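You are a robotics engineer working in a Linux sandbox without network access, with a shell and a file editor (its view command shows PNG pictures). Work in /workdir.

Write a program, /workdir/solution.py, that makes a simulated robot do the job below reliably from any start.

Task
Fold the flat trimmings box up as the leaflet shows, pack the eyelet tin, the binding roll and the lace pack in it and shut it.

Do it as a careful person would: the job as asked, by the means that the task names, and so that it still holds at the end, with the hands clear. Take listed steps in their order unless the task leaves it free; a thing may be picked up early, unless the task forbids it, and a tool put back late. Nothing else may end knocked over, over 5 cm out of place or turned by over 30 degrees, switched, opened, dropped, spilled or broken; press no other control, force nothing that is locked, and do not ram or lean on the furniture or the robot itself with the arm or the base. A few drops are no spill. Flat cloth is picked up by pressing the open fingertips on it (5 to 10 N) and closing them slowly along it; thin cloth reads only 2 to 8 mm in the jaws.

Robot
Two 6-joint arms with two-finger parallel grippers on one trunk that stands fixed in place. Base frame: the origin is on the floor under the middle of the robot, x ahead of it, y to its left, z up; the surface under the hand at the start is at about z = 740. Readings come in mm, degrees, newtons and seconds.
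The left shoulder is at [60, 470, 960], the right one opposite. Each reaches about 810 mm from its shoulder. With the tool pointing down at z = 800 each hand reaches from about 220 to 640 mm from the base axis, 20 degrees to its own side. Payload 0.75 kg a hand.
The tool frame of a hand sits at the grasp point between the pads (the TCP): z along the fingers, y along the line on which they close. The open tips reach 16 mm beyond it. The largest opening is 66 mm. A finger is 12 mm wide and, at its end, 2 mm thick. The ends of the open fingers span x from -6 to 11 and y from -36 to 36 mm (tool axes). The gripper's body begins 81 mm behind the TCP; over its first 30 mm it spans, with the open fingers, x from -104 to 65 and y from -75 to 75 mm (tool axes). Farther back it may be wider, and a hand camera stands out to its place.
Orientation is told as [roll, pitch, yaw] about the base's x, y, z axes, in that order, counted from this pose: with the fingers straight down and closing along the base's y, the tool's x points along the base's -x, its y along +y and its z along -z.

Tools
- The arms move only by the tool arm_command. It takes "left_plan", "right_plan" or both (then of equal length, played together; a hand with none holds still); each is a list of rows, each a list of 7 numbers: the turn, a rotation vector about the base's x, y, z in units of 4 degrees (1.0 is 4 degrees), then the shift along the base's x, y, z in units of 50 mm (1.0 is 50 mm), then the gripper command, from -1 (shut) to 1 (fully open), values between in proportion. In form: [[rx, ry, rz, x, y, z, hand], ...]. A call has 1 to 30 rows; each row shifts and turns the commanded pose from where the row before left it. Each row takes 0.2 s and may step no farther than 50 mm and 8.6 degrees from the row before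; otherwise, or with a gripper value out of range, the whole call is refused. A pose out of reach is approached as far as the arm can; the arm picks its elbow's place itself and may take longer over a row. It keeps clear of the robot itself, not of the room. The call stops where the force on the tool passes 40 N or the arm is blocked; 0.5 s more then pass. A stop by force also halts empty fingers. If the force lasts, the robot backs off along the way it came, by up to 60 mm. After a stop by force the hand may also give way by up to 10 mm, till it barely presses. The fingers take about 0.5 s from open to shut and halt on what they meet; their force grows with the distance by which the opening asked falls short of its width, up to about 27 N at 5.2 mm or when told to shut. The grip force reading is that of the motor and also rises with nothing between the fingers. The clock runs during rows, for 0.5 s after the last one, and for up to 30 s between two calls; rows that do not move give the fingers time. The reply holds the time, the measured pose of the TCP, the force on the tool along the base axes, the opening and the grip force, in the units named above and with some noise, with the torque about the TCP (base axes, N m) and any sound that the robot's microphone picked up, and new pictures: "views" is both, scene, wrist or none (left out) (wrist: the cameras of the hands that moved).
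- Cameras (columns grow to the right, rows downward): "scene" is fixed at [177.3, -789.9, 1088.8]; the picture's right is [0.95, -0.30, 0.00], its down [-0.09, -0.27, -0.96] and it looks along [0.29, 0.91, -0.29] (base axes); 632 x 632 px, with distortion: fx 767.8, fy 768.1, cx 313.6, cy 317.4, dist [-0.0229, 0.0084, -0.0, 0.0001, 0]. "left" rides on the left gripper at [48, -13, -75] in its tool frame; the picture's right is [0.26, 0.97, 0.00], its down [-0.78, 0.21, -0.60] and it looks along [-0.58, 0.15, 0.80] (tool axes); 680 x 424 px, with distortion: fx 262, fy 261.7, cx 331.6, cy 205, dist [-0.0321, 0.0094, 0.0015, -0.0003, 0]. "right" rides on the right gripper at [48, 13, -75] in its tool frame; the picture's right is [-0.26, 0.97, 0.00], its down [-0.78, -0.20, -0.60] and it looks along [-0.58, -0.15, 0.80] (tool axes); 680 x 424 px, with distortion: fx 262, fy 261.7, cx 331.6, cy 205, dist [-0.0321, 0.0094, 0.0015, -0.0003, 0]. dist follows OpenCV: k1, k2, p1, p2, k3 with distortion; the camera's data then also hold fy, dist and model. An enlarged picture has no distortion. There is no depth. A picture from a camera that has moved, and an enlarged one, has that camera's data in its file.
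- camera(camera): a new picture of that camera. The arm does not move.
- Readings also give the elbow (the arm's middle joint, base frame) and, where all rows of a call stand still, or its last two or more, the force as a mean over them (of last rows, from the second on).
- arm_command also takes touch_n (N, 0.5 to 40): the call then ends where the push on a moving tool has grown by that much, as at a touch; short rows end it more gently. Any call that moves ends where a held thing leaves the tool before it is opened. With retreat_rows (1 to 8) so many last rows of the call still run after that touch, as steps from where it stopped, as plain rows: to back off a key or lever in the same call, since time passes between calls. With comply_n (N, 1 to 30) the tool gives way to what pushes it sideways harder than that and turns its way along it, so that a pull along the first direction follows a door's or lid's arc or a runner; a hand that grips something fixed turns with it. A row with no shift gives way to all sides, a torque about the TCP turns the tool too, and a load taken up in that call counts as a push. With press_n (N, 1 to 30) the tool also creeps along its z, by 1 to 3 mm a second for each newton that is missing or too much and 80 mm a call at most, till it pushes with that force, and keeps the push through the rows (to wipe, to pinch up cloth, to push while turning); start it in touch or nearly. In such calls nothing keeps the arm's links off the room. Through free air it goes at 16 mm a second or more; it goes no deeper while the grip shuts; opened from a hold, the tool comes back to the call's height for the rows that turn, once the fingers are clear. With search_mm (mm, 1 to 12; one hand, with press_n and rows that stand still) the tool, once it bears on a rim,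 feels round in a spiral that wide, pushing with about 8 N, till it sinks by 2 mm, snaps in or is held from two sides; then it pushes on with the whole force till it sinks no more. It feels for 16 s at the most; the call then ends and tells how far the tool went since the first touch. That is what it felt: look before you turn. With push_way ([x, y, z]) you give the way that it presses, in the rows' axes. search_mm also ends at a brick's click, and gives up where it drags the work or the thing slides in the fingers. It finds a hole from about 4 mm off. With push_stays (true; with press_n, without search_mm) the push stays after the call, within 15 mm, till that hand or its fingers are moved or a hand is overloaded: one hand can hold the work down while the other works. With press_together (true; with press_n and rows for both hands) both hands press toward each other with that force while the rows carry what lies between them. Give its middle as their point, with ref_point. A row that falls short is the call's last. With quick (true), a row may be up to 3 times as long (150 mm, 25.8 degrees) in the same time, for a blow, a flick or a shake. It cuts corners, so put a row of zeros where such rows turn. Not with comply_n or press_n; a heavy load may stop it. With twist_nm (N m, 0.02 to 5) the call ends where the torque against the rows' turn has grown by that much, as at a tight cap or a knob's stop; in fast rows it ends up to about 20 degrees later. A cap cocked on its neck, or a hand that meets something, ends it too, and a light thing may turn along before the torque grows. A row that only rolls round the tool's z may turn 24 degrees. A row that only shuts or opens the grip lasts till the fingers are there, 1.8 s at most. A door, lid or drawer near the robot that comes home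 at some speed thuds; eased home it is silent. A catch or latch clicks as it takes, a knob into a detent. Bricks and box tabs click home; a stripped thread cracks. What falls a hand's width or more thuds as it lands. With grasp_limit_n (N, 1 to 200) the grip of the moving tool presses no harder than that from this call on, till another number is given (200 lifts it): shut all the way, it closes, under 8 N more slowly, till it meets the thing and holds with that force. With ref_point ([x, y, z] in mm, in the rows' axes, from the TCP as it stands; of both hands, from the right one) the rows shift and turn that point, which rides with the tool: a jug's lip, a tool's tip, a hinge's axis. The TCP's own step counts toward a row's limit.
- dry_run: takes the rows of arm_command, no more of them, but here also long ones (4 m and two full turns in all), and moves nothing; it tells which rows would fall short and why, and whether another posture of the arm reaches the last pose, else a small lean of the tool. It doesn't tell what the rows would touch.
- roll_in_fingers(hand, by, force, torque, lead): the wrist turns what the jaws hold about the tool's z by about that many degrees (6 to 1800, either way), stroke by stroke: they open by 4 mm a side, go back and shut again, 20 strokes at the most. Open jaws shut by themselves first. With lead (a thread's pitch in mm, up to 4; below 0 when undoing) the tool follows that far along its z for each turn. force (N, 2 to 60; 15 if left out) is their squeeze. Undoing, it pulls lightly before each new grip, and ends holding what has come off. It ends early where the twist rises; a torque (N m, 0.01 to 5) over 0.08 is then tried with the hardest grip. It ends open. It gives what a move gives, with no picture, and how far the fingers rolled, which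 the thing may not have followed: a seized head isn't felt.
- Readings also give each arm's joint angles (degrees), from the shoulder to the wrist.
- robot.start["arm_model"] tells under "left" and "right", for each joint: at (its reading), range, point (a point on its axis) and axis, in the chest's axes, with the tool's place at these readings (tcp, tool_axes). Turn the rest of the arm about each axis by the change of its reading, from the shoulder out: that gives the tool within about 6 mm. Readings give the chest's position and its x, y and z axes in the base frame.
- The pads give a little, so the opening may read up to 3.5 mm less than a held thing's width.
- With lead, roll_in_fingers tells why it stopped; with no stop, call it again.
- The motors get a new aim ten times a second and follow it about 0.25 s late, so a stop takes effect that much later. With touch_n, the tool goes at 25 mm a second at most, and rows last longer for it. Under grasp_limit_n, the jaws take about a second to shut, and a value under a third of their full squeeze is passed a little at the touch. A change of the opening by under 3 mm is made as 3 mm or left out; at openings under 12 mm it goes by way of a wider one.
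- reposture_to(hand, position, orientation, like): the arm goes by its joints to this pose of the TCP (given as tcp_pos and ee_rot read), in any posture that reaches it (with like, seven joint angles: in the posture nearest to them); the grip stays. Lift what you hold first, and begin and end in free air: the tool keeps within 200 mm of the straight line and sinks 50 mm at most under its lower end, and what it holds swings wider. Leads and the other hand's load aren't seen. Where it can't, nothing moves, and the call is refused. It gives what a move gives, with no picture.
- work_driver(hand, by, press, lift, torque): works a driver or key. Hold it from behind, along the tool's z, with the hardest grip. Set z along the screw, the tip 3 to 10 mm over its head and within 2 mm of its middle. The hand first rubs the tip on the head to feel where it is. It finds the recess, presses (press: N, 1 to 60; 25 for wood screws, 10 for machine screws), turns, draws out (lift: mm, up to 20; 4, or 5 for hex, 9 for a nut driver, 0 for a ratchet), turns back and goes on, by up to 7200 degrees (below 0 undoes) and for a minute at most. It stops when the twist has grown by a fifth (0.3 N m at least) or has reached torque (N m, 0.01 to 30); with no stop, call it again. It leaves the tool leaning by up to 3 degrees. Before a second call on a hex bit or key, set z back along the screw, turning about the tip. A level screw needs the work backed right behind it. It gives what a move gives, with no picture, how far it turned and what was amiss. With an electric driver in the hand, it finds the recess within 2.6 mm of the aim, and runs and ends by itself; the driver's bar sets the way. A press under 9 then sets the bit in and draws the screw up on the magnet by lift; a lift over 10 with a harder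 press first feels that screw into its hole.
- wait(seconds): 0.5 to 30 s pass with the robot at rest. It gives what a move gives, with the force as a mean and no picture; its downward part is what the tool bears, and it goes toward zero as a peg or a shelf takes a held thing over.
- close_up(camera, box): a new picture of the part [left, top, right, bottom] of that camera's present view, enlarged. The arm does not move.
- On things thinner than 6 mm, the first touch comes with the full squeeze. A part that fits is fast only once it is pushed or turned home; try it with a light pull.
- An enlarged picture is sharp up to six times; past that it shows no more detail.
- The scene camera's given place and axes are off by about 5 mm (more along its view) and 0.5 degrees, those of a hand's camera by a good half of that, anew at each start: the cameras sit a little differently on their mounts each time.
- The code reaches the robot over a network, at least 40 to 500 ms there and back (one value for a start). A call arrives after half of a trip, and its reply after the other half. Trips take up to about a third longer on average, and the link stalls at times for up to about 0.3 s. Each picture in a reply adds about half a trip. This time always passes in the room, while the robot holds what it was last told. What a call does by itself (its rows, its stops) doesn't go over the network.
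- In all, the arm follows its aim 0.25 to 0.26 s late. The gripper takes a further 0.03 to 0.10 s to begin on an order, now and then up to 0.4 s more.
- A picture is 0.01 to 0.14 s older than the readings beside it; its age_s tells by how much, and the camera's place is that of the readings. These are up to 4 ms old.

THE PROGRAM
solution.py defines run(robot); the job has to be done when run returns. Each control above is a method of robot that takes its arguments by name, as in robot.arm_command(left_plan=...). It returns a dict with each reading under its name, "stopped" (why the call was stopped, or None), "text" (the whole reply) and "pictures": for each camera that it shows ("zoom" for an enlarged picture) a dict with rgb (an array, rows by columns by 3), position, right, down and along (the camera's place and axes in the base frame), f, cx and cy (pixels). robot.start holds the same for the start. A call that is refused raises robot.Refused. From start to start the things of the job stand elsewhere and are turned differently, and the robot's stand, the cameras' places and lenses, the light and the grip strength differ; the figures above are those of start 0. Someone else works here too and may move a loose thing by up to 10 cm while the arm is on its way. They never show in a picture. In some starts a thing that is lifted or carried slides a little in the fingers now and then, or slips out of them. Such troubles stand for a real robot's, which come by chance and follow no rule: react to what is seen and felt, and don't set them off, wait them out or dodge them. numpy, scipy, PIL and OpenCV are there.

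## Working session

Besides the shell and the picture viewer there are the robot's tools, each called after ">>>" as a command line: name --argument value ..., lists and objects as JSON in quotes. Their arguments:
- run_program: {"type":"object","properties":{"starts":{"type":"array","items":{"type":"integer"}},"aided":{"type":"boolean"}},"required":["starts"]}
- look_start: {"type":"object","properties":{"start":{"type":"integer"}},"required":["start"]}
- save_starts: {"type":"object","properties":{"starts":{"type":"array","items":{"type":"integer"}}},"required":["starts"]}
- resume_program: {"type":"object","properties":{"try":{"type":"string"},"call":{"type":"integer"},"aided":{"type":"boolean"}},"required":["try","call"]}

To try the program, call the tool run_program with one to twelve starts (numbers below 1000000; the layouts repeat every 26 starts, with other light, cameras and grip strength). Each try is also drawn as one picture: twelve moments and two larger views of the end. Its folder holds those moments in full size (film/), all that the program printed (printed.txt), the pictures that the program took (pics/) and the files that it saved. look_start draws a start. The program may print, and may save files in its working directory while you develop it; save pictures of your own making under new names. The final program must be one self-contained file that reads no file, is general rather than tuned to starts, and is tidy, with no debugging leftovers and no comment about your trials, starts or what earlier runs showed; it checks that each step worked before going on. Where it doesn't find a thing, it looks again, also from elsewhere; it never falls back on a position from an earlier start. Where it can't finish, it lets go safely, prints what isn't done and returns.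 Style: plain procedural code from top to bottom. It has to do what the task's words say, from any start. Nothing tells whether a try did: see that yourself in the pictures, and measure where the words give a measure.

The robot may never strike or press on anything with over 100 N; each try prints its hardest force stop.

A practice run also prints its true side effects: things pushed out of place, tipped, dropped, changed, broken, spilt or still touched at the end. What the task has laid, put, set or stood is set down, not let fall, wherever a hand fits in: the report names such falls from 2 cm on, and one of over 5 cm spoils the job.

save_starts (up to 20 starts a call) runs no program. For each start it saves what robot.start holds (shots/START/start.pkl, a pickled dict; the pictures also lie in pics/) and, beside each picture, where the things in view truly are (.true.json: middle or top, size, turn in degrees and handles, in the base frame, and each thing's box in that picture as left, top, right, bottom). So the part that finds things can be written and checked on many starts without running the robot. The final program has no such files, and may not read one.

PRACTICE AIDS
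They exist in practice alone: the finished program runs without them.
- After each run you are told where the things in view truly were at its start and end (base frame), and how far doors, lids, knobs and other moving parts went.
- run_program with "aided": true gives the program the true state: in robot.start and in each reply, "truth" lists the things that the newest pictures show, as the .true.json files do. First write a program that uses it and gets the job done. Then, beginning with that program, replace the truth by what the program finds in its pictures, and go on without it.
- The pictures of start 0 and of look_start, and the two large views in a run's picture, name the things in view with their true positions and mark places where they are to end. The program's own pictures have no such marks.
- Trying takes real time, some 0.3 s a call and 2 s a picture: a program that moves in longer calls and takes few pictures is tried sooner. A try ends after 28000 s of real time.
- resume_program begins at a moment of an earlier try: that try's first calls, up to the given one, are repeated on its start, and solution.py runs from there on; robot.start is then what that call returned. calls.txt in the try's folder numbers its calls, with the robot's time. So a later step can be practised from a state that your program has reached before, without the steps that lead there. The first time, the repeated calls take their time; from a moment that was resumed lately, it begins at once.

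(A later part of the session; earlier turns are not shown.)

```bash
    move(h, *[(carried(p, shift * t), rz(shift[2] * t) @ R) for t in np.linspace(0, 1, count + 1)], step=10, swivel=3)
    settle(h)
    S.est["box"] = S.est["box"] + shift
    release_wall(h)


# ---------------------------------------------------------------- folding

def hinge_of(name, aside=0):
    """A point on the hinge of a panel that lies flat, the panel's outward direction and that of its hinge."""
    panel = PANELS[name]
    along = abs(panel.out[[1, 0, 2]])
    return at(*(panel.hinge + aside * along)[:2]), way(*panel.out), way(*along)


def lift_edge(h, hinge, e, t, along, flip, width, tilt):
    """Starts a crease: one fingertip stands behind it while the other takes the panel's edge and rolls it up."""
    inset = 8
    gap = min(width + inset + 7, 65)

    def about(c, lean, span, asked=None):
        R = grip(e, lean, t, along, flip)
        return between(c, R, -e, span), R, asked

    c = hinge - inset * e + (CARD + 6 * sin(along)) * UP
    high = c + (gap * sin(7) - CARD) * UP
    travel(h, *about(high + 22 * UP, 7, gap, gap))
    move(h, about(high + 5 * UP, 7, gap), step=5)
    settle(h)
    move(h, about(high, 7, gap), pushing(-10 * UP), STAY, STAY, step=3)
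    table = finger(h, e)[2]
    move(h, about(c, 2.6, gap), about(c, -2, gap), pushing(-22 * UP), STAY, swivel=2.5)
    c = finger(h, -e)
    level = -2 + np.degrees((finger(h, e)[2] - table) / gap)
    move(h, about(c, level, gap), STAY, swivel=2.5)
    move(h, *[about(c + 0.6 * max(0, d - 7) * e, level + 0.04 * d, gap - min(d, 7 + 0.6 * (d - 7)), gap - d) for d in (3.5, 7, 10.5, 14)],
         STAY, STAY)
    move(h, fingers(0), STAY, STAY, grasp_limit_n=12)
    c, behind = finger(h, -e), np.clip(opening(h) - width, 0, 15)
    note("lift", h, along, flip, "table", table - TABLE - 6 * sin(along), "level", level, "edge", (finger(h, e) - hinge) @ e - width, "behind", opening(h) - width)  #dev
    gaps = []  #dev
    for lean in np.linspace(0, -tilt, 7)[1:]:
        move(h, about(c, lean, behind * cos(lean) + np.sqrt(width**2 - (behind * sin(lean)) ** 2)), swivel=3)
        gaps.append(opening(h))  #dev
        if opening(h) < width - 10:
            break
    note("gaps", gaps)  #dev
    c, gap = finger(h, -e), opening(h) + 8
    move(h, about(c, lean, gap, gap), pushing(ZERO), about(c + 15 * UP, lean, gap), grasp_limit_n=200)


def start_crease(name, aside, hands):
    hinge, e, t = hinge_of(name, aside)
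    width = PANELS[name].width
    options = [(h, s, along, flip) for along in (0, 10, 20, 25, 30) for h in hands for s in (1, -1) for flip in (1, -1)]
    h, s, along, flip = choose(options, lambda h, s, along, flip: min(
        room(h, hinge + 15 * e + z * UP, grip(e, lean, s * t, along, flip), width + 15) for lean, z in ((7, 28), (0, 3), (-36, 16))))
    lift_edge(h, hinge, e, s * t, along, flip, width, 36)
    S.est = folded(S.est, {name: 16})


def bend_over(name, aside, h, spots, top):
    """Gets a fingertip under a raised panel and bends it over to the angle top, from where it springs back."""
    hinge, e, t = hinge_of(name, aside)
    width, gap = PANELS[name].width, 30

    def sweep(a, R):
        n, corner = swing(e, a + 90), 6 * abs(R[2, 0])
        radius = width - np.interp(a, [0, 30, 60], [6, 7, 11])
        return between(hinge + radius * swing(e, a) + CARD / 2 * (UP - n) + corner * abs(n[2]) * UP, R, e, gap), R, n

    def low(r, z, R):
        return between(hinge + (width + r) * e + (z + 6 * abs(R[2, 0])) * UP, R, e, gap)

    def poses(s, along, flip):
        R = grip(e, 24, s * t, along, flip)
        return [(low(25, 5, R), R, gap)] + [(*sweep(a, R)[:2], gap) for a in (10, 90, top)]

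    s, along, flip = hold_for(h, spots, [(s, along, flip) for along in (0, 10, 20, 25, 30, 35) for s in (1, -1) for flip in (1, -1)], poses)
    R, first = grip(e, 24, s * t, along, flip), max(8, angle(name) - 22)
    if first > 12:
        travel(h, sweep(first, R)[0] - 40 * R[:, 2], R, gap)
        move(h, sweep(first, R)[:2], step=8)
    else:
        travel(h, low(25, 14, R), R, gap, height=810)
        move(h, (low(19, 5, R),), step=3)
        glide(h, low(7, 3, R))
        glide(h, low(-5, 3, R))
    push = crank(h, lambda a: sweep(a, R), [first, *[a for a in (18, 30, 45, 60, 75, 90, 105, 118, 130, 140, 150) if first < a < top - 6], top - 5])
    for force in np.arange(push, 19, 1.5):
        p, _, n = sweep(top + 2, R)
        move(h, (p, R, None, force * n), STAY)
        d = finger(h, e) - hinge - (CARD / 2 + 6 * abs(R[2, 0] * n[2])) * UP
        reached = azimuth([d @ e, d[2]]) + np.degrees(CARD / 2 / norm([d @ e, d[2]]))
        if reached > top:
            break
    note("bent", name, push, force, reached)  #dev
    call("wait", seconds=3)
    rest = 0.62 * (top - 7)
    move(h, *[(*sweep(a, R)[:2], None, ZERO) for a in np.linspace(top - 15, rest - 16, 5)], (sweep(rest - 16, R)[0] + 40 * UP,), step=8)
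    S.est = folded(S.est, {name: rest})
    park(h)
    lift_off(OTHER[h])


def fold_ear(s, end):
    """Swings an ear round behind its wall with the shut fingertips, while the other hand holds the box."""
    name, top = WHICH[s] + ("back ear" if end > 0 else "front ear"), 149
    h, out, inward = lid_hand() if end > 0 else front_hand(), way(0, end), way(-s, 0)
    first = min(angle(name), 60) - 16

    def sweep(a, R):
        n = cos(a) * inward - sin(a) * out
        overhang = max(0, 0.15 + 0.25 * abs(R[:, 1] @ n) - R[:, 2] @ n)
        standoff = CARD / 2 + 6 * abs(R[:, 0] @ n) + 2 * abs(R[:, 1] @ n) + 22 * overhang
        return at(91.5 * s, 65.7 * end, 15) + (38 if end > 0 else 44) * (cos(a) * out + sin(a) * inward) - standoff * n, R, n

    def poses(along, lean, flip):
        R = grip(out, lean, -inward, along, flip)
        return [(sweep(first, R)[0] - 40 * R[:, 2], R)] + [sweep(a, R)[:2] for a in (first, 0, 45, 90, 120, top)]

    options = [(along, lean, flip) for along in (20, 14, -20, -25, -30, -35) for lean in (15, 5, 25, 35) for flip in (1, -1)]
    if end > 0:
        along, lean, flip = hold_for(h, [(-10, -45, 90), (20, -45, 90)], options, poses)
    else:
        def score(option, holder):
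            pinch = at(91.5 * s, 36, 20), grip(way(s, 0), 0, way(0, 1), *holder)
            other = balls(OTHER[h], *pinch, 3)
            return min(room(OTHER[h], *pinch, 30, other + 999), *[room(h, *x, other=other) for x in poses(*option)])

        holders = [(along, flip) for along in ((0, 10, 20) if s == NEAR else (15, 25)) for flip in (1, -1)]
        (along, lean, flip), holder = choose([(option, holder) for option in options for holder in holders], score, 2)
        note("ear", along, lean, flip, holder)  #dev
        pinch_wall(OTHER[h], at(91.5 * s, 36, 20), grip(way(s, 0), 0, way(0, 1), *holder), 6)
        S.est["box"] = S.est["box"] + np.r_[way(in_box(pose(OTHER[h])[0])[0] - 91.5 * s, 0)[:2], 0]
    R = grip(out, lean, -inward, along, flip)
    travel(h, sweep(first, R)[0] - 40 * R[:, 2], R, 0)
    move(h, sweep(first, R)[:2], step=8)
    crank(h, lambda a: sweep(a, R), [*np.arange(first + 14, top - 5, 14), top, top], 0.3, 0.003, 4)
    call("wait", seconds=3)
    move(h, *[(*sweep(a, R)[:2], None, ZERO) for a in (120, 95, 70)], (sweep(70, R)[0] - 45 * R[:, 2],), step=8)
    S.est = folded(S.est, {name: 86})
    park(h)
    lift_off(OTHER[h]) if end > 0 else release_wall(OTHER[h])


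def start_wall_top():
    hinge, e, t = hinge_of("wall top", 14)
    lift_edge(front_hand(), hinge, e, -t, 20, 1, PANELS["wall top"].width + PANELS["inner wall"].width, 40)
    S.est = folded(S.est, {"wall top": 13})


# Angles of front wall, wall top and inner wall; how far from the edge the upper finger bears; lean; opening; push down.
FRONT_ROLL = [(0, 45, 4, 15, 45, 0, 0), (15, 62, 6, 13, 42, 0, 0), (45, 65, 6, 12, 40, 10, 0), (65, 70, 8, 12, 38, 30, 0),
              (72, 98, 10, 12, 35, 48, 1), (88, 88, 10, 12, 35, 46, 1), (89, 92, 35, 11, 25, 44, 1), (89, 92, 52, 8, 10, 42, 1),
              (89, 92, 62, 3, 0, 42, 1)]
FRONT = ("front wall", "wall top", "inner wall")


def roll_front():
    """Rolls the front wall over the ears and pinches the inner wall home till its tabs click."""
    h, e, t, along = front_hand(), way(0, -1), way(-1, 0), 25

    def rolled(front, top, inner, inset, lean, gap, push):
        total, R = front + top + inner, grip(e, lean, t, along)
        n = -swing(e, total + 90)
        edge = at(0, -69, CARD / 2) + 43.1 * swing(e, front) + 6.7 * swing(e, front + top) + 41.2 * swing(e, total)
        c = (edge - inset * swing(e, max(total, 112 - lean)) + 1.8 * n + 2 * np.clip((200 - total) / 60, 0, 1) * e
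             + 6 * sin(along) * max(n[2], 0) * UP)
        return between(c, R, -e, gap), R, gap, -push * UP

    now = [max(angle(name), 0) for name in FRONT]
    later = [row for row in FRONT_ROLL if sum(row[:3]) > sum(now) + 15]
    rows = [(*now, 7, *later[0][4:6], 0)] + [(*row[:2], max(row[2], now[2] - 20), *row[3:]) for row in later]
    hold(OTHER[h], 0, 35)
    p, R, gap, _ = rolled(*rows[0])
    travel(h, p + 14 * e + 15 * UP, R, gap, height=810)
    move(h, (p + 9 * e,), step=6)
    follow(h, [rolled(*keyframe(rows, k)) for k in np.arange(0, len(rows) - 0.4, 0.5)])
    move(h, (at(0, -65.7, 9), grip(e, 0, t, along), 42, ZERO))
    for _ in range(5):
        move(h, fingers(0), *[STAY] * 7)
        if opening(h) < 10:
            break
    clicks = S.clicks
    note("pinched", opening(h), clicks)  #dev
    for _ in range(5):
        move(h, fingers(opening(h) + 4), STAY, fingers(0), STAY, STAY, STAY)
        note("again", opening(h), S.clicks, in_box(pose(h)[0]))  #dev
        if S.clicks:
            break
    move(h, fingers(30), STAY, (pose(h)[0] + 60 * UP,), step=10)
    if opening(h) and S.clicks:
        R = grip(t, 20, -e)
        travel(h, at(0, -65.7, 62), R, 0, height=800)
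        settle(h)
        move(h, (at(0, -65.7, 46),), pushing(-22 * UP), STAY, STAY, step=5)
        lift_off(h)
    S.est = folded(S.est, dict(zip(FRONT, (89, 88, 92))))
    park(h)
    lift_off(OTHER[h])


def lid_point(back, lid, r, out=0):
    """A point so far along the lid and so far out from it, at these angles of back wall and lid."""
    e = way(0, 1)
    return at(0, 69, CARD / 2) + 43.1 * swing(e, back) + r * swing(e, back + lid) + out * swing(e, back + lid - 90)


def sideways_options(alongs):
    return [(s, along, flip) for along in alongs for s in (1, -1) for flip in (1, -1)]


def raise_back():
    """Lifts the lid by its flap to start the back wall's crease, then pushes it upright from behind."""
    h, e = lid_hand(), way(0, 1)

    def by_flap(back, s, along, flip):
        lean = 12 - back / 2
        return lid_point(back, min(back, 8), 128.1) + 14 * swing(e, 90 - lean), grip(e, lean, way(s, 0), along, flip)

    def from_behind(back, s, along, flip):
        lid = min(angle("lid") + (back - angle("back wall")) / 2, 10)
        inset = np.interp(back, [20, 60, 90], [26, 18, 10])
        return lid_point(back, lid, 128.1, 1.5) - inset * swing(e, max(67, back + lid)), grip(e, 45, way(s, 0), along, flip)

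    hold(OTHER[h], 0, -30, force=18)
    if angle("back wall") < 14:
        option = choose(sideways_options((0, 10, 20)), lambda *x: min(room(h, *by_flap(back, *x), 34) for back in (0, 20, 40, 58)), 6)
        p, R = by_flap(0, *option)
        travel(h, p - 45 * R[:, 2], R, 34)
        move(h, (p,), step=8)
        move(h, fingers(0), STAY, STAY)
        if opening(h) < 1:
            raise Trouble("the flap was missed")
        move(h, *[(*by_flap(back, *option), None, 1.5 * swing(e, back)) for back in (5, 10, 20, 30, 40, 50, 58)], step=12)
        move(h, *[(*by_flap(back, *option), None, ZERO) for back in (40, 27)], step=12)
        p, R = by_flap(27, *option)
        move(h, fingers(40), STAY, (p - 45 * R[:, 2],), step=12)
        S.est = folded(S.est, {"back wall": 20})
    else:
        first = angle("back wall")
        option = choose(sideways_options((0, 10, 20, 25)), lambda *x: min(room(h, *from_behind(back, *x)) for back in (first, 65, 90)), 6)
        p, R = from_behind(first, *option)
        travel(h, p + 35 * e, R, 0)
        move(h, (p,), *[from_behind(back, *option) for back in np.linspace(first, 92, 6)[1:]], STAY, STAY, step=8)
        move(h, *[from_behind(back, *option) for back in (80, 65, 50)], (from_behind(50, *option)[0] + 35 * e,), step=12)
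        S.est = folded(S.est, {"back wall": 42})
    park(h)
    lift_off(OTHER[h])


# Angles of back wall and lid; how far along the lid the upper finger bears; lean.
LID_SWING = [(70, 6, 100, 45), (85, 10, 70, 45), (90, 18, 50, 45), (90, 35, 50, 42), (90, 52, 56, 34), (90, 66, 58, 30)]


def shut_lid():
    """Brings the lid over with one hand, then tucks the flap in and presses the lid down with the other."""
    h, front, e = lid_hand(), front_hand(), way(0, 1)

    def round_corner(back, lid, r, lean, s, along, flip):
        R, total = grip(e, lean, way(s, 0), along, flip), back + lid
        c = (lid_point(back, lid, 128.1, 1.5) - (128.1 - r) * swing(e, max(67, total)) + 6 * sin(along) * max(-cos(total), 0) * UP
             + 2 * np.clip((135 - total) / 45, 0, 1) * swing(e, total - 90))
        return between(c, R, -e, 65), R, 65

    now = angle("back wall"), angle("lid")
    rows = [(*now, 105, 45)] + [(back, max(lid, now[1]), *rest) for back, lid, *rest in LID_SWING if back > now[0] + 3 or lid > now[1] + 8]
    R, = choose([(grip(way(-1, 0), lean, -e, along, flip),) for along in (50, 45) for lean in (0, 10, 20) for flip in (1, -1)],
                lambda R: room(front, at(0, -60, 50), R))
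    p = at(0, -60, 46 + corner_rise(R))
    travel(front, p + 15 * UP, R, 0)
    settle(front)
    move(front, (p,), pushing(-15 * UP), step=5)
    option = choose([(1, 20, -1)] + sideways_options((0, 10, 20, 25)), lambda *x: min(room(h, *round_corner(*row, *x)) for row in rows), 6)
    p, R, gap = round_corner(*rows[0], *option)
    travel(h, p + 35 * swing(e, sum(now) - 90), R, gap, height=880)
    move(h, (p,), step=8)
    for k in range(1, len(rows)):
        move(h, *[round_corner(*keyframe(rows, x), *option) for x in (k - 0.5, k)], step=8)
        settle(h, 1)
        trace(h, rows[k])  #dev
    move(h, pushing(-2 * UP))
    move(front, (pose(front)[0], None, None, ZERO), (pose(front)[0] + way(0, -50, 30),), step=8)
    S.est = folded(S.est, {"back wall": 90, "lid": 62})
    travel(front, *aimed(front, at(0, -20, 60), 170, 45, 280, 0), 66, height=860)
    if not fit_views([close_view(camera, box_points(), 25) for camera in (front, "scene")], ("lid", "flap")) or angle("lid") < 45:
        raise Trouble("the lid has not come over")
    tuck_flap(front)
    move(h, (S.goal[h][0] + way(0, 40, 40), None, None, ZERO), step=8)
    call("wait", seconds=3)
    move(front, pushing(ZERO), (pose(front)[0] + 50 * UP,), step=4)
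    S.est = folded(S.est, {"back wall": 88, "lid": 92, "flap": 87})


def tuck_flap(h):
    """Cups the lid's front edge: the lower finger swings the flap in, the upper one takes the lid down and stays on it."""
    e, t, back, first = way(0, 1), way(-1, 0), angle("back wall"), angle("lid")
    along, gap = 20, 27
    R = grip(-e, 45, t, along)

    def cupped(lid, flap, r):
        total = back + lid + flap
        return between(lid_point(back, lid, 128.1) + r * swing(e, total) + 2.5 * swing(e, total - 90), R, -e, gap), R, swing(e, total + 90)

    p, _, n = cupped(first, angle("flap"), 24)
    travel(h, p - 25 * n, R, gap + 12, height=850)
    move(h, (p - 6 * n,), step=6)
    settle(h)
    push = crank(h, lambda flap: cupped(first, flap, np.interp(flap, [60, 105], [24, 21])), [*np.arange(angle("flap") + 8, 104, 12), 108], 0.5, 0.03, 6)
    lowest = 168 - back
    for lid in np.linspace(first, lowest, 5)[1:]:
        p, _, n = cupped(lid, 108, 21)
        move(h, (p, R, gap, push * n - 1.5 * UP), step=4)
        trace(h, "down", lid)  #dev
    c = finger(h, e)
    for lean, gap in ((35, 36), (20, 44), (3, 46)):
        R = grip(-e, lean, t, along)
        move(h, (between(c, R, e, gap), R, gap, -2 * UP), swivel=4)
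        trace(h, "off flap", lean)  #dev
    for z in np.linspace(c[2] - TABLE, 48, 4)[1:]:
        move(h, (between(np.r_[c[:2], TABLE + z], R, e, gap),), step=4)
        trace(h, "press", z)  #dev
    move(h, pushing(-6 * UP), STAY, STAY)
    trace(h, "pressed")  #dev
E
cat > p6_pack.py <<'E'
# ---------------------------------------------------------------- moving the things

def outline_of(name, place):
    """Spheres (x, y, z, radius) that hold a thing at a place (x, y, turn)."""
    spread = np.linspace(-1, 1, 5) * (PACK_LENGTH - WIDTH[PACK] + 8) / 2 if name == PACK else [0]
    return np.array([(*(place[:2] + s * rz(place[2])[:2, 0]), TABLE + 8, WIDTH[name] / 2 + (name == PACK)) for s in spread])


def others_than(name):
    return np.concatenate([outline_of(other, S.things[other]) for other in S.things if other != name] + [[[0, 0, 0, 0]]])


def is_inside(p):
    u, v, _ = in_box(np.r_[p[:2], TABLE])
    return abs(u) < 88 and abs(v) < 66


def plan_grasp(name, target, closings):
    """The score of the best way to take a thing to a target, where the fingers are to close along one of those azimuths.

    Returned with it are the hand, its tip and axes at the thing, its opening and its turn on the way."""
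    place = S.things[name]
    h = "left" if (place[1] + target[1]) > 0 else "right"
    obstacles = np.r_[np.c_[box_points(), np.full(len(box_points()), 2)], others_than(name)]
    obstacles = obstacles[obstacles[:, 2] > TABLE + 6]

    def tip(xy, R, gap):
        z = 3.5 + corner_rise(R) + abs(R[2, 1]) * gap / 2
        return np.r_[xy[:2] + R[:2, 2] * (10 - z), TABLE + CARD * is_inside(xy) + z]

    def grasp(along, lean, flip, start, end):
        e = rz(start)[:, 0]
        R, skew = grip(e, lean, np.cross(UP, e), along, flip), abs(cos(start - place[2])) if name == PACK else 0
        gap = min(66, WIDTH[name] + (10 if is_inside(place) else 20) + 25 * skew)
        return tip(place, R, gap), R, gap, wrap(end - start)

    def score(*option):
        p, R, gap, swivel = grasp(*option)
        last = tip(target, rz(swivel) @ R, gap)
        worst = min(room(h, last + 55 * UP, rz(swivel) @ R), room(h, p + 30 * UP, R))
        if worst > -3:
            path = [(p + (last - p) * t + 30 * UP, rz(swivel * t) @ R) for t in np.linspace(0, 1, 6)]
            jump = abs(np.diff([joints_for(h, *x)[5] for x in path])).max()
            worst = min(worst, 90 - jump, *[room(h, *x) for x in path[1:-1]], apart(balls(h, p, R, gap), obstacles) + 2,
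                        apart(balls(h, last, rz(swivel) @ R, WIDTH[name] + 7), obstacles) + 6)
        return worst

    if name == PACK:
        options = [(along, lean, flip, place[2] + side + skew, end) for along in (0, 10, 20, 30, 38) for lean in (0, 8, -8, 14, -14)
                   for skew in (0, 12, -12, 24, -24) for side in (90, -90) for flip in (1, -1) for end in closings]
        options.sort(key=lambda x: x[0] + 3 * abs(x[1]) + 200 * abs(cos(x[3] - place[2])))
    else:
        options = [(along, 0, flip, end + swivel, end) for along in (0, 10, 20, 30, 38) for swivel in sorted(range(-150, 151, 15), key=abs)
                   for flip in (1, -1) for end in closings]
    option = choose(options, score, 3)
    return score(*option), h, *grasp(*option)


def pick_up(name, target, closings):
    """Takes a thing, after a last look at it from just above; tells the hand and its turn to the target."""
    for _ in range(4):
        _, h, p, R, gap, swivel = plan_grasp(name, target, closings)
        travel(h, p - 75 * R[:, 2], R, 66, height=850)
        before, found = S.things[name], sight(full_view(h), name, CARD * is_inside(p))
        note("hover", name, before, found, S.truth.get(name, {}).get("centre"))  #dev
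        if found is None:
            find_thing(name)
            continue
        S.things[name] = found
        if norm(found[:2] - before[:2]) < 10 and (name != PACK or abs(sin(found[2] - before[2])) < 0.12):
            break
    else:
        raise Trouble(f"the {name} doesn't stay put")
    p = p + np.r_[found[:2] - before[:2], 0]
    move(h, (p + 22 * UP, R, gap), step=15)
    settle(h)
    glide(h, p)
    if pose(h)[0][2] > p[2] + 5:
        raise Trouble(f"a finger has come down on the {name}")
    S.held = h
    move(h, fingers(0), STAY, STAY, STAY, grasp_limit_n=16)
    note("took", name, opening(h), pose(h)[0] - p)  #dev
    if abs(opening(h) - WIDTH[name] + 1) > 5:
        raise Trouble(f"the {name} was missed")
    return h, swivel


def bring(name, target, closings):
    """Carries a thing to a target, low over the table and round the lid, and sets it down."""
    h, swivel = pick_up(name, target, closings)
    place, (p, R, _) = S.things[name], S.goal[h]
    height, offset = p[2] - CARD * is_inside(place), (p - np.r_[place[:2], 0]) * [1, 1, 0]
    stops = [(place, 28), (target, 28)]
    if is_inside(target):
        (u, v, _), (u_end, v_end, _) = in_box(np.r_[place[:2], 0]), in_box(np.r_[target[:2], 0])
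        entry = at(u_end, -140) if v < -100 else at(180, v_end)
        outside = [(place, 28), *[(at(max(u, 180), v), 28)] * int(v > 60), (entry, 28), (entry, 55), (target, 55)]
        stops = stops if is_inside(place) else outside
    lengths = np.cumsum([1e-6] + [norm(a[0][:2] - b[0][:2]) for a, b in zip(stops, stops[1:])])
    turned = np.clip(lengths / lengths[max(1, len(stops) - 3)], 0, 1) * (lengths > 1e-5)
    path = [(np.r_[xy[:2], height + lift] + rz(swivel * t) @ offset, rz(swivel * t) @ R) for (xy, lift), t in zip(stops, turned)]
    move(h, path[0], step=6)
    if len(path) > 2:
        move(h, *path[1:-1], step=15)
        settle(h)
    move(h, path[-1], step=15)
    settle(h)
    down = np.r_[path[-1][0][:2], height + CARD * is_inside(target)]
    move(h, (down + 12 * UP,), step=6)
    glide(h, down)
    move(h, pushing(-2 * UP), STAY)
    note("set", name, opening(h), pose(h)[0] - down)  #dev
    if abs(opening(h) - WIDTH[name]) > 8:
        raise Trouble(f"the {name} has slipped out")
    S.held, S.things[name] = None, np.r_[target[:2], place[2] + swivel]
    move(h, fingers(WIDTH[name] + 7), STAY, pushing(ZERO), (pose(h)[0] + 60 * UP,), step=8, grasp_limit_n=200)


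def work_area(places):
    """Points of the table that the box covers at these places and on the way to them."""
    flat = np.concatenate(list(COVER.values()))
    points, box = [], S.est["box"]
    for place in places:
        if "front wall" in S.fixed or place[1] * S.mirror < -20:
            flat = flat[flat[:, 1] > -90]
        shift = np.r_[place[:2] - box[:2], wrap(place[2] - box[2])]
        points += [flat @ box_axes(box + shift * t).T + [*(box + shift * t)[:2], TABLE] for t in np.linspace(0.15, 1, 4)]
        box = place
    return np.concatenate(points)


def put_aside(name, area):
    """Sets a thing on the nearest free spot of its side of the table, within easy reach."""
    place = S.things[name]
    h, blocked = "left" if place[1] > 0 else "right", np.r_[area, box_points()]

    def cost(spot):
        outline = outline_of(name, spot)
        margin = min(outline[:, 0].min() - S.front, outline[:, 1].min() - S.ends[0], S.ends[1] - outline[:, 1].max()) - outline[0, 3]
        shortfall = max(0, 52 - apart(outline, blocked), 35 - apart(outline, others_than(name)), 2 * (20 - margin))
        return 30 * shortfall + norm(spot[:2] - place[:2]) + max(0, spot[0] - 480)

    spots = [np.array([x, y * SIDE[h], turn]) for x in range(330, 561, 15) for y in range(200, 451, 15) for turn in ([0, 45 * SIDE[h], -45 * SIDE[h]] if name == PACK else [0])]
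    spot = min(spots, key=cost)
    note("aside", name, place, spot, cost(spot))  #dev
    bring(name, spot, [spot[2] + 90, spot[2] - 90] if name == PACK else range(-180, 180, 45))
    find_thing(name)


def slot(name):
    """A thing's place in the box: the pack lies along the wall on the right, the tin and the roll beside it."""
    if name == PACK:
        return at(0, -20 if S.mirror > 0 else 30)
    return at(36 if name == TIN else -36, 26 if S.mirror > 0 else -20)


def is_packed(name):
    place = S.things[name]
    askew = name == PACK and abs(rz(place[2])[:, 0] @ way(0, 1)) > 0.3
    return norm(place[:2] - slot(name)[:2]) < 13 and not askew


def pack(name):
    closing = azimuth(way(0, 1) if name == PACK else way(1, 0))
    if plan_grasp(name, slot(name), [closing, closing + 180])[0] < -1 and not is_inside(S.things[name]):
        put_aside(name, box_points())
    bring(name, slot(name), [closing, closing + 180])
E
cat > p7_run.py <<'E'
# ---------------------------------------------------------------- the job

def let_go():
    """After trouble: sets down what is held, opens the fingers a little and draws both hands back."""
    for h in sorted(HANDS, key=lambda h: norm(S.goal[h][2])):
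        for _ in range(3):
            try:
                p, R = pose(h)
                if S.held == h and opening(h) > 15:
                    move(h, (p, R, None, ZERO), (np.r_[p[:2], TABLE + 4 + CARD * is_inside(p) + corner_rise(R)],), step=5)
                    p = pose(h)[0]
                S.held = None if S.held == h else S.held
                if h not in S.idle:
                    gap = min(66, opening(h) + 10) if opening(h) > 1 else 0
                    move(h, (p, R, None, ZERO), fingers(gap), STAY, (p - 30 * R[:, 2] + 25 * UP,), step=8, grasp_limit_n=200)
                    park(h)
                break
            except Trouble:
                S.held = None


def repeat(what, done, step, look, tries=4):
    """Does a step and looks at the outcome, again and again till it is done."""
    for _ in range(tries):
        if done():
            return
        try:
            note("==", what)  #dev
            step()
        except Trouble as trouble:
            print(f"{what}: {trouble}")
            note("TROUBLE", trouble)  #dev
            let_go()
        look()
    if not done():
        raise Trouble(f"could not {what}")


def move_box(index, mover):
    """Brings the box to one of its stations, having cleared the table for this and the later ones."""
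    place = stations()[index]
    if lies_at(place):
        return
    note_things(overview())
    area = work_area(stations()[index:])
    for name in WIDTH:
        repeat(f"put the {name} aside", lambda: apart(outline_of(name, S.things[name]), area) > (35 if index == 0 else 20),
               lambda: put_aside(name, area), see)
    repeat("move the box", lambda: lies_at(place), lambda: mover(place), see)


def fold_up(name, least, top, asides, hands, spots):
    """Folds a panel up from the table till it stays at the least angle; the first of the hands bends it over."""
    tops = [top]

    def step():
        if angle(name) < 10:
            start_crease(name, asides[0], hands)
        else:
            if angle(name) > least - 20:
                tops.append(min(tops[-1] + 8, 170))
            bend_over(name, asides[1], hands[0], spots, tops[-1])

    repeat(f"fold the {name} up", lambda: angle(name) > least, step, lambda: see(*beyond(name)), tries=7)


def fold_sides_and_ears():
    if min(angle("near side"), angle("far side")) < 78:
        move_box(0, drag_blank if max(angle("near side"), angle("far side")) < 78 else slide_by_wall)
    fold_up("near side", 78, 147, (-48, -34), [front_hand()], [(10, 25, 90), (10, 25, 0), (30, 45, 90)])
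    fold_up("far side", 78, 147, (25, 17), [lid_hand()], [(-10, -45, 90), (-30, -45, 90)])
    move_box(1, slide_by_wall)
    for s, end, name in ((NEAR, 1, "near back ear"), (FAR, 1, "far back ear"), (FAR, -1, "far front ear"), (NEAR, -1, "near front ear")):
        repeat(f"fold the {name} in", lambda: angle(name) > 74, lambda: fold_ear(s, end), lambda: see(name))


def lock_front():
    def step():
        fold_sides_and_ears()
        start_wall_top() if sum(angle(name) for name in FRONT) < 9 else roll_front()

    guesses = [dict(zip(FRONT, angles)) for angles in ((0, 0, 0), (0, 14, 0), (10, 30, 0), (30, 45, 0), (50, 55, 10), (52, 58, 44), (89, 88, 92))]
    repeat("lock the front wall", lambda: angle("front wall") > 82 and sum(angle(name) for name in FRONT) > 250,
           step, lambda: see(guesses=guesses), tries=8)
    S.est = folded(S.est, {"front wall": 89, "wall top": 88, "inner wall": 92, "near front ear": 90, "far front ear": 90})
    S.fixed = {*FRONT, "near front ear", "far front ear"}


def fold_lid():
    move_box(2, slide_by_wall)
    lid, front = lid_hand(), front_hand()
    fold_up("near wing", 88, 161, (0, 0), [front, lid], [(30, 200, 0), (30, 200, 90), (50, 210, 90)])
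    fold_up("far wing", 88, 161, (15, 15), [lid, front], [(-15, 150, 0), (-15, 150, 90), (-30, 130, 90)])
    fold_up("flap", 50, 113, (20, 20), [lid, front], [(0, 155, 90), (0, 135, 90), (0, 155, 0)])
    move_box(3, slide_by_wall)
    repeat("raise the back wall", lambda: angle("back wall") > 33, raise_back, lambda: see("back wall", "lid"), tries=5)


def pack_things():
    def look(name):
        see()
        if name not in note_things(S.views):
            find_thing(name)

    note_things(overview())
    for _ in range(3):
        for name in WIDTH:
            repeat(f"pack the {name}", lambda: is_packed(name), lambda: pack(name), lambda: look(name), tries=5)
    if not all(is_packed(name) for name in WIDTH):
        raise Trouble("the things don't stay in their places")


def shut_box():
    guesses = [{"back wall": back, "lid": lid, "flap": flap} for back, lid, flap in
               ((42, 0, 60), (48, 15, 60), (50, 35, 65), (55, 50, 70), (70, 65, 70), (88, 92, 87))]
    repeat("shut the lid", lambda: angle("back wall") > 82 and angle("back wall") + angle("lid") > 176,
           shut_lid, lambda: see("back wall", "lid", "flap", guesses=guesses))


def find_everything():
    for camera in CAMERAS:
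        learn_camera(camera, S.robot.start["pictures"][camera])
    for h in HANDS:
        command_joints(h, read_joints(h))
    views = find_blank()
    S.front, *S.ends = find_table(views)
    note_things(views)
    note("table", S.front, S.ends, S.things)  #dev
    for name in WIDTH:
        if name not in S.things:
            find_thing(name)


def run(robot):
    vars(S).update(robot=robot, reply=robot.start, clicks=0, mirror=1, held=None, lens={}, things={}, fixed=set(), lost=set(),
                   idle=set(HANDS), command={}, goal={}, bias={}, gap=dict.fromkeys(HANDS, 66))
    S.est = {"box": np.array([440.0, -57, 0]), **{name: np.zeros(1) for name in FOLDS},
             **{h + " joints": np.zeros(6) for h in HANDS}, **{camera + " camera": np.zeros(6) for camera in CAMERAS}}
    steps = [("finding the blank and the things", find_everything), ("the sides and ears", fold_sides_and_ears),
             ("the front wall", lock_front), ("the lid and back wall", fold_lid), ("packing", pack_things), ("shutting", shut_box)]
    first = begin(robot)  #dev
    for index, (_, step) in enumerate(steps):
        if not first <= index <= LAST: continue  #dev
        S.stage = index  #dev
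        try:
            step()
        except Trouble as trouble:
            let_go()
            print(f"Stopped: {trouble}. Not done: {', '.join(what for what, _ in steps[index:])}.")
            note("GAVE UP", trouble)  #dev
            return
    print("The box is folded, packed and shut.")
E
cat > p9_dev.py <<'E'
# ---------------------------------------------------------------- development only
np.set_printoptions(precision=1, suppress=True, linewidth=250)
S.calls = 0; S.truth = {}; S.verbose = 0; S.keep = 0; S.stage = 0; LAST = 9; RESUME = None; VERBOSE = 0
def plain(x):
    if isinstance(x, (float, np.floating)): return round(float(x), 1)
    if isinstance(x, np.ndarray): return str(x.round(1)) if x.ndim < 2 else 'R'
    if isinstance(x, (list, tuple)): return '(' + ' '.join(str(plain(y)) for y in x) + ')'
    if isinstance(x, dict): return ' '.join(f'{k}:{plain(v)}' for k, v in x.items())
    return x
def note(*a): print(S.calls, *[plain(x) for x in a], file=open('log.txt', 'a'))
def took(reply):
    if 'truth' in reply and reply.get('pictures'):
        for t in reply['truth']: S.truth[t['name']] = dict(t, call=S.calls)
def save(force=False):
    if S.keep or force:
        state = {k: v for k, v in vars(S).items() if k not in ('robot', 'views')}
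        state['reply'] = {k: v for k, v in S.reply.items() if k != 'pictures'}
        state['lens'] = {c: SimpleNamespace(**{**vars(l), 'picture': {**l.picture, 'rgb': np.zeros((*l.picture['rgb'].shape[:2], 0))}}) for c, l in S.lens.items()}
        pickle.dump(state, open('state%d.pkl' % S.calls, 'wb'))
def begin(robot):
    took(robot.start); S.verbose = VERBOSE
    if RESUME:
        vars(S).update(pickle.load(open(RESUME, 'rb'))); S.verbose = VERBOSE
        if 'left_tcp_pos' in robot.start: S.reply = robot.start
    return S.stage
def true_name(name):
    for s, which in WHICH.items():
        if name.startswith(which): return 'flat trimmings box ' + ('left ' if s * S.mirror < 0 else 'right ') + name[len(which):].replace('wing', 'lid wing')
    return 'flat trimmings box ' + name.replace('flap', 'lid flap')
def true_est():
    b = S.truth['flat trimmings box']; e = {'box': np.array([*b['centre'][:2], b['yaw']])}
    for n in FOLDS: e[n] = np.array([S.truth.get(true_name(n), {}).get('now', 0.0)])
    return e
def short(n): return ''.join(w[0] for w in n.split()) if n not in ('flap', 'far wing', 'near wing') else {'flap': 'fl', 'far wing': 'fwg', 'near wing': 'nwg'}[n]
def report(tag, views, est=None):
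    est = est or S.est; t = true_est() if S.truth else None
    d = est['box'] - t['box'] if t else ZERO; d = np.r_[d[:2], wrap(d[2])]
    note(tag, 'agree %.2f' % agreement(views, est)[0], est['box'], d if t else '', ' '.join(
        '%s=%.0f' % (short(n), est[n][0]) + ('/%.0f' % t[n][0] if t and abs(t[n][0] - est[n][0]) > 2.5 else '')
        for n in FOLDS if n not in S.fixed and (abs(est[n][0]) > 2.5 or t and abs(t[n][0]) > 2.5)))
    if tag == 'blank': note({k: est[k] for k in CALIBRATION if k != 'box'})
    pickle.dump(([(v.camera, v.picture) for v in views], est, S.truth), open('views%d.pkl' % S.calls, 'wb')) if tag != 'blank' else None
    save(True)
def trace(h, *a):
    if S.verbose:
        if S.verbose > 1: call('camera', camera='scene'); save()
        p, R = pose(h); g = opening(h); e = true_est() if S.verbose > 1 else None
        note(h[0], *a, in_box(p + R[:, 1] * g / 2), in_box(p - R[:, 1] * g / 2) if g > 1 else '', 'err', in_box(p) - in_box(S.goal[h][0]), 'g', g,
             ' '.join('%s=%.0f' % (short(n), e[n][0]) for n in FOLDS if abs(e[n][0] - angle(n)) > 2.5) if e else '', e['box'] if e else '')
E
cat > build.sh <<'E'
#!/bin/bash
# usage: build.sh [final] | build.sh 'python lines appended'
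cd /workdir/dev
if [ "$1" = final ]; then
  for f in p1_core p2_box p3_vision p4_look p5_fold p6_pack p7_run; do grep -v '#dev$' $f.py; printf '\n\n'; done | python3 -c "import sys,re; s=sys.stdin.read(); print(re.sub(r'\n{4,}','\n\n\n',s).rstrip())" > ../solution.py
else
  for f in p1_core p2_box p3_vision p4_look p5_fold p6_pack p7_run p9_dev; do cat $f.py; printf '\n\n'; done > ../solution.py
  printf '%s\n' "$@" >> ../solution.py
fi
python3 -m py_compile ../solution.py && rm -rf ../__pycache__; wc -l ../solution.py
E
chmod +x build.sh; ./build.sh ''
```

```text
1874 ../solution.py
```

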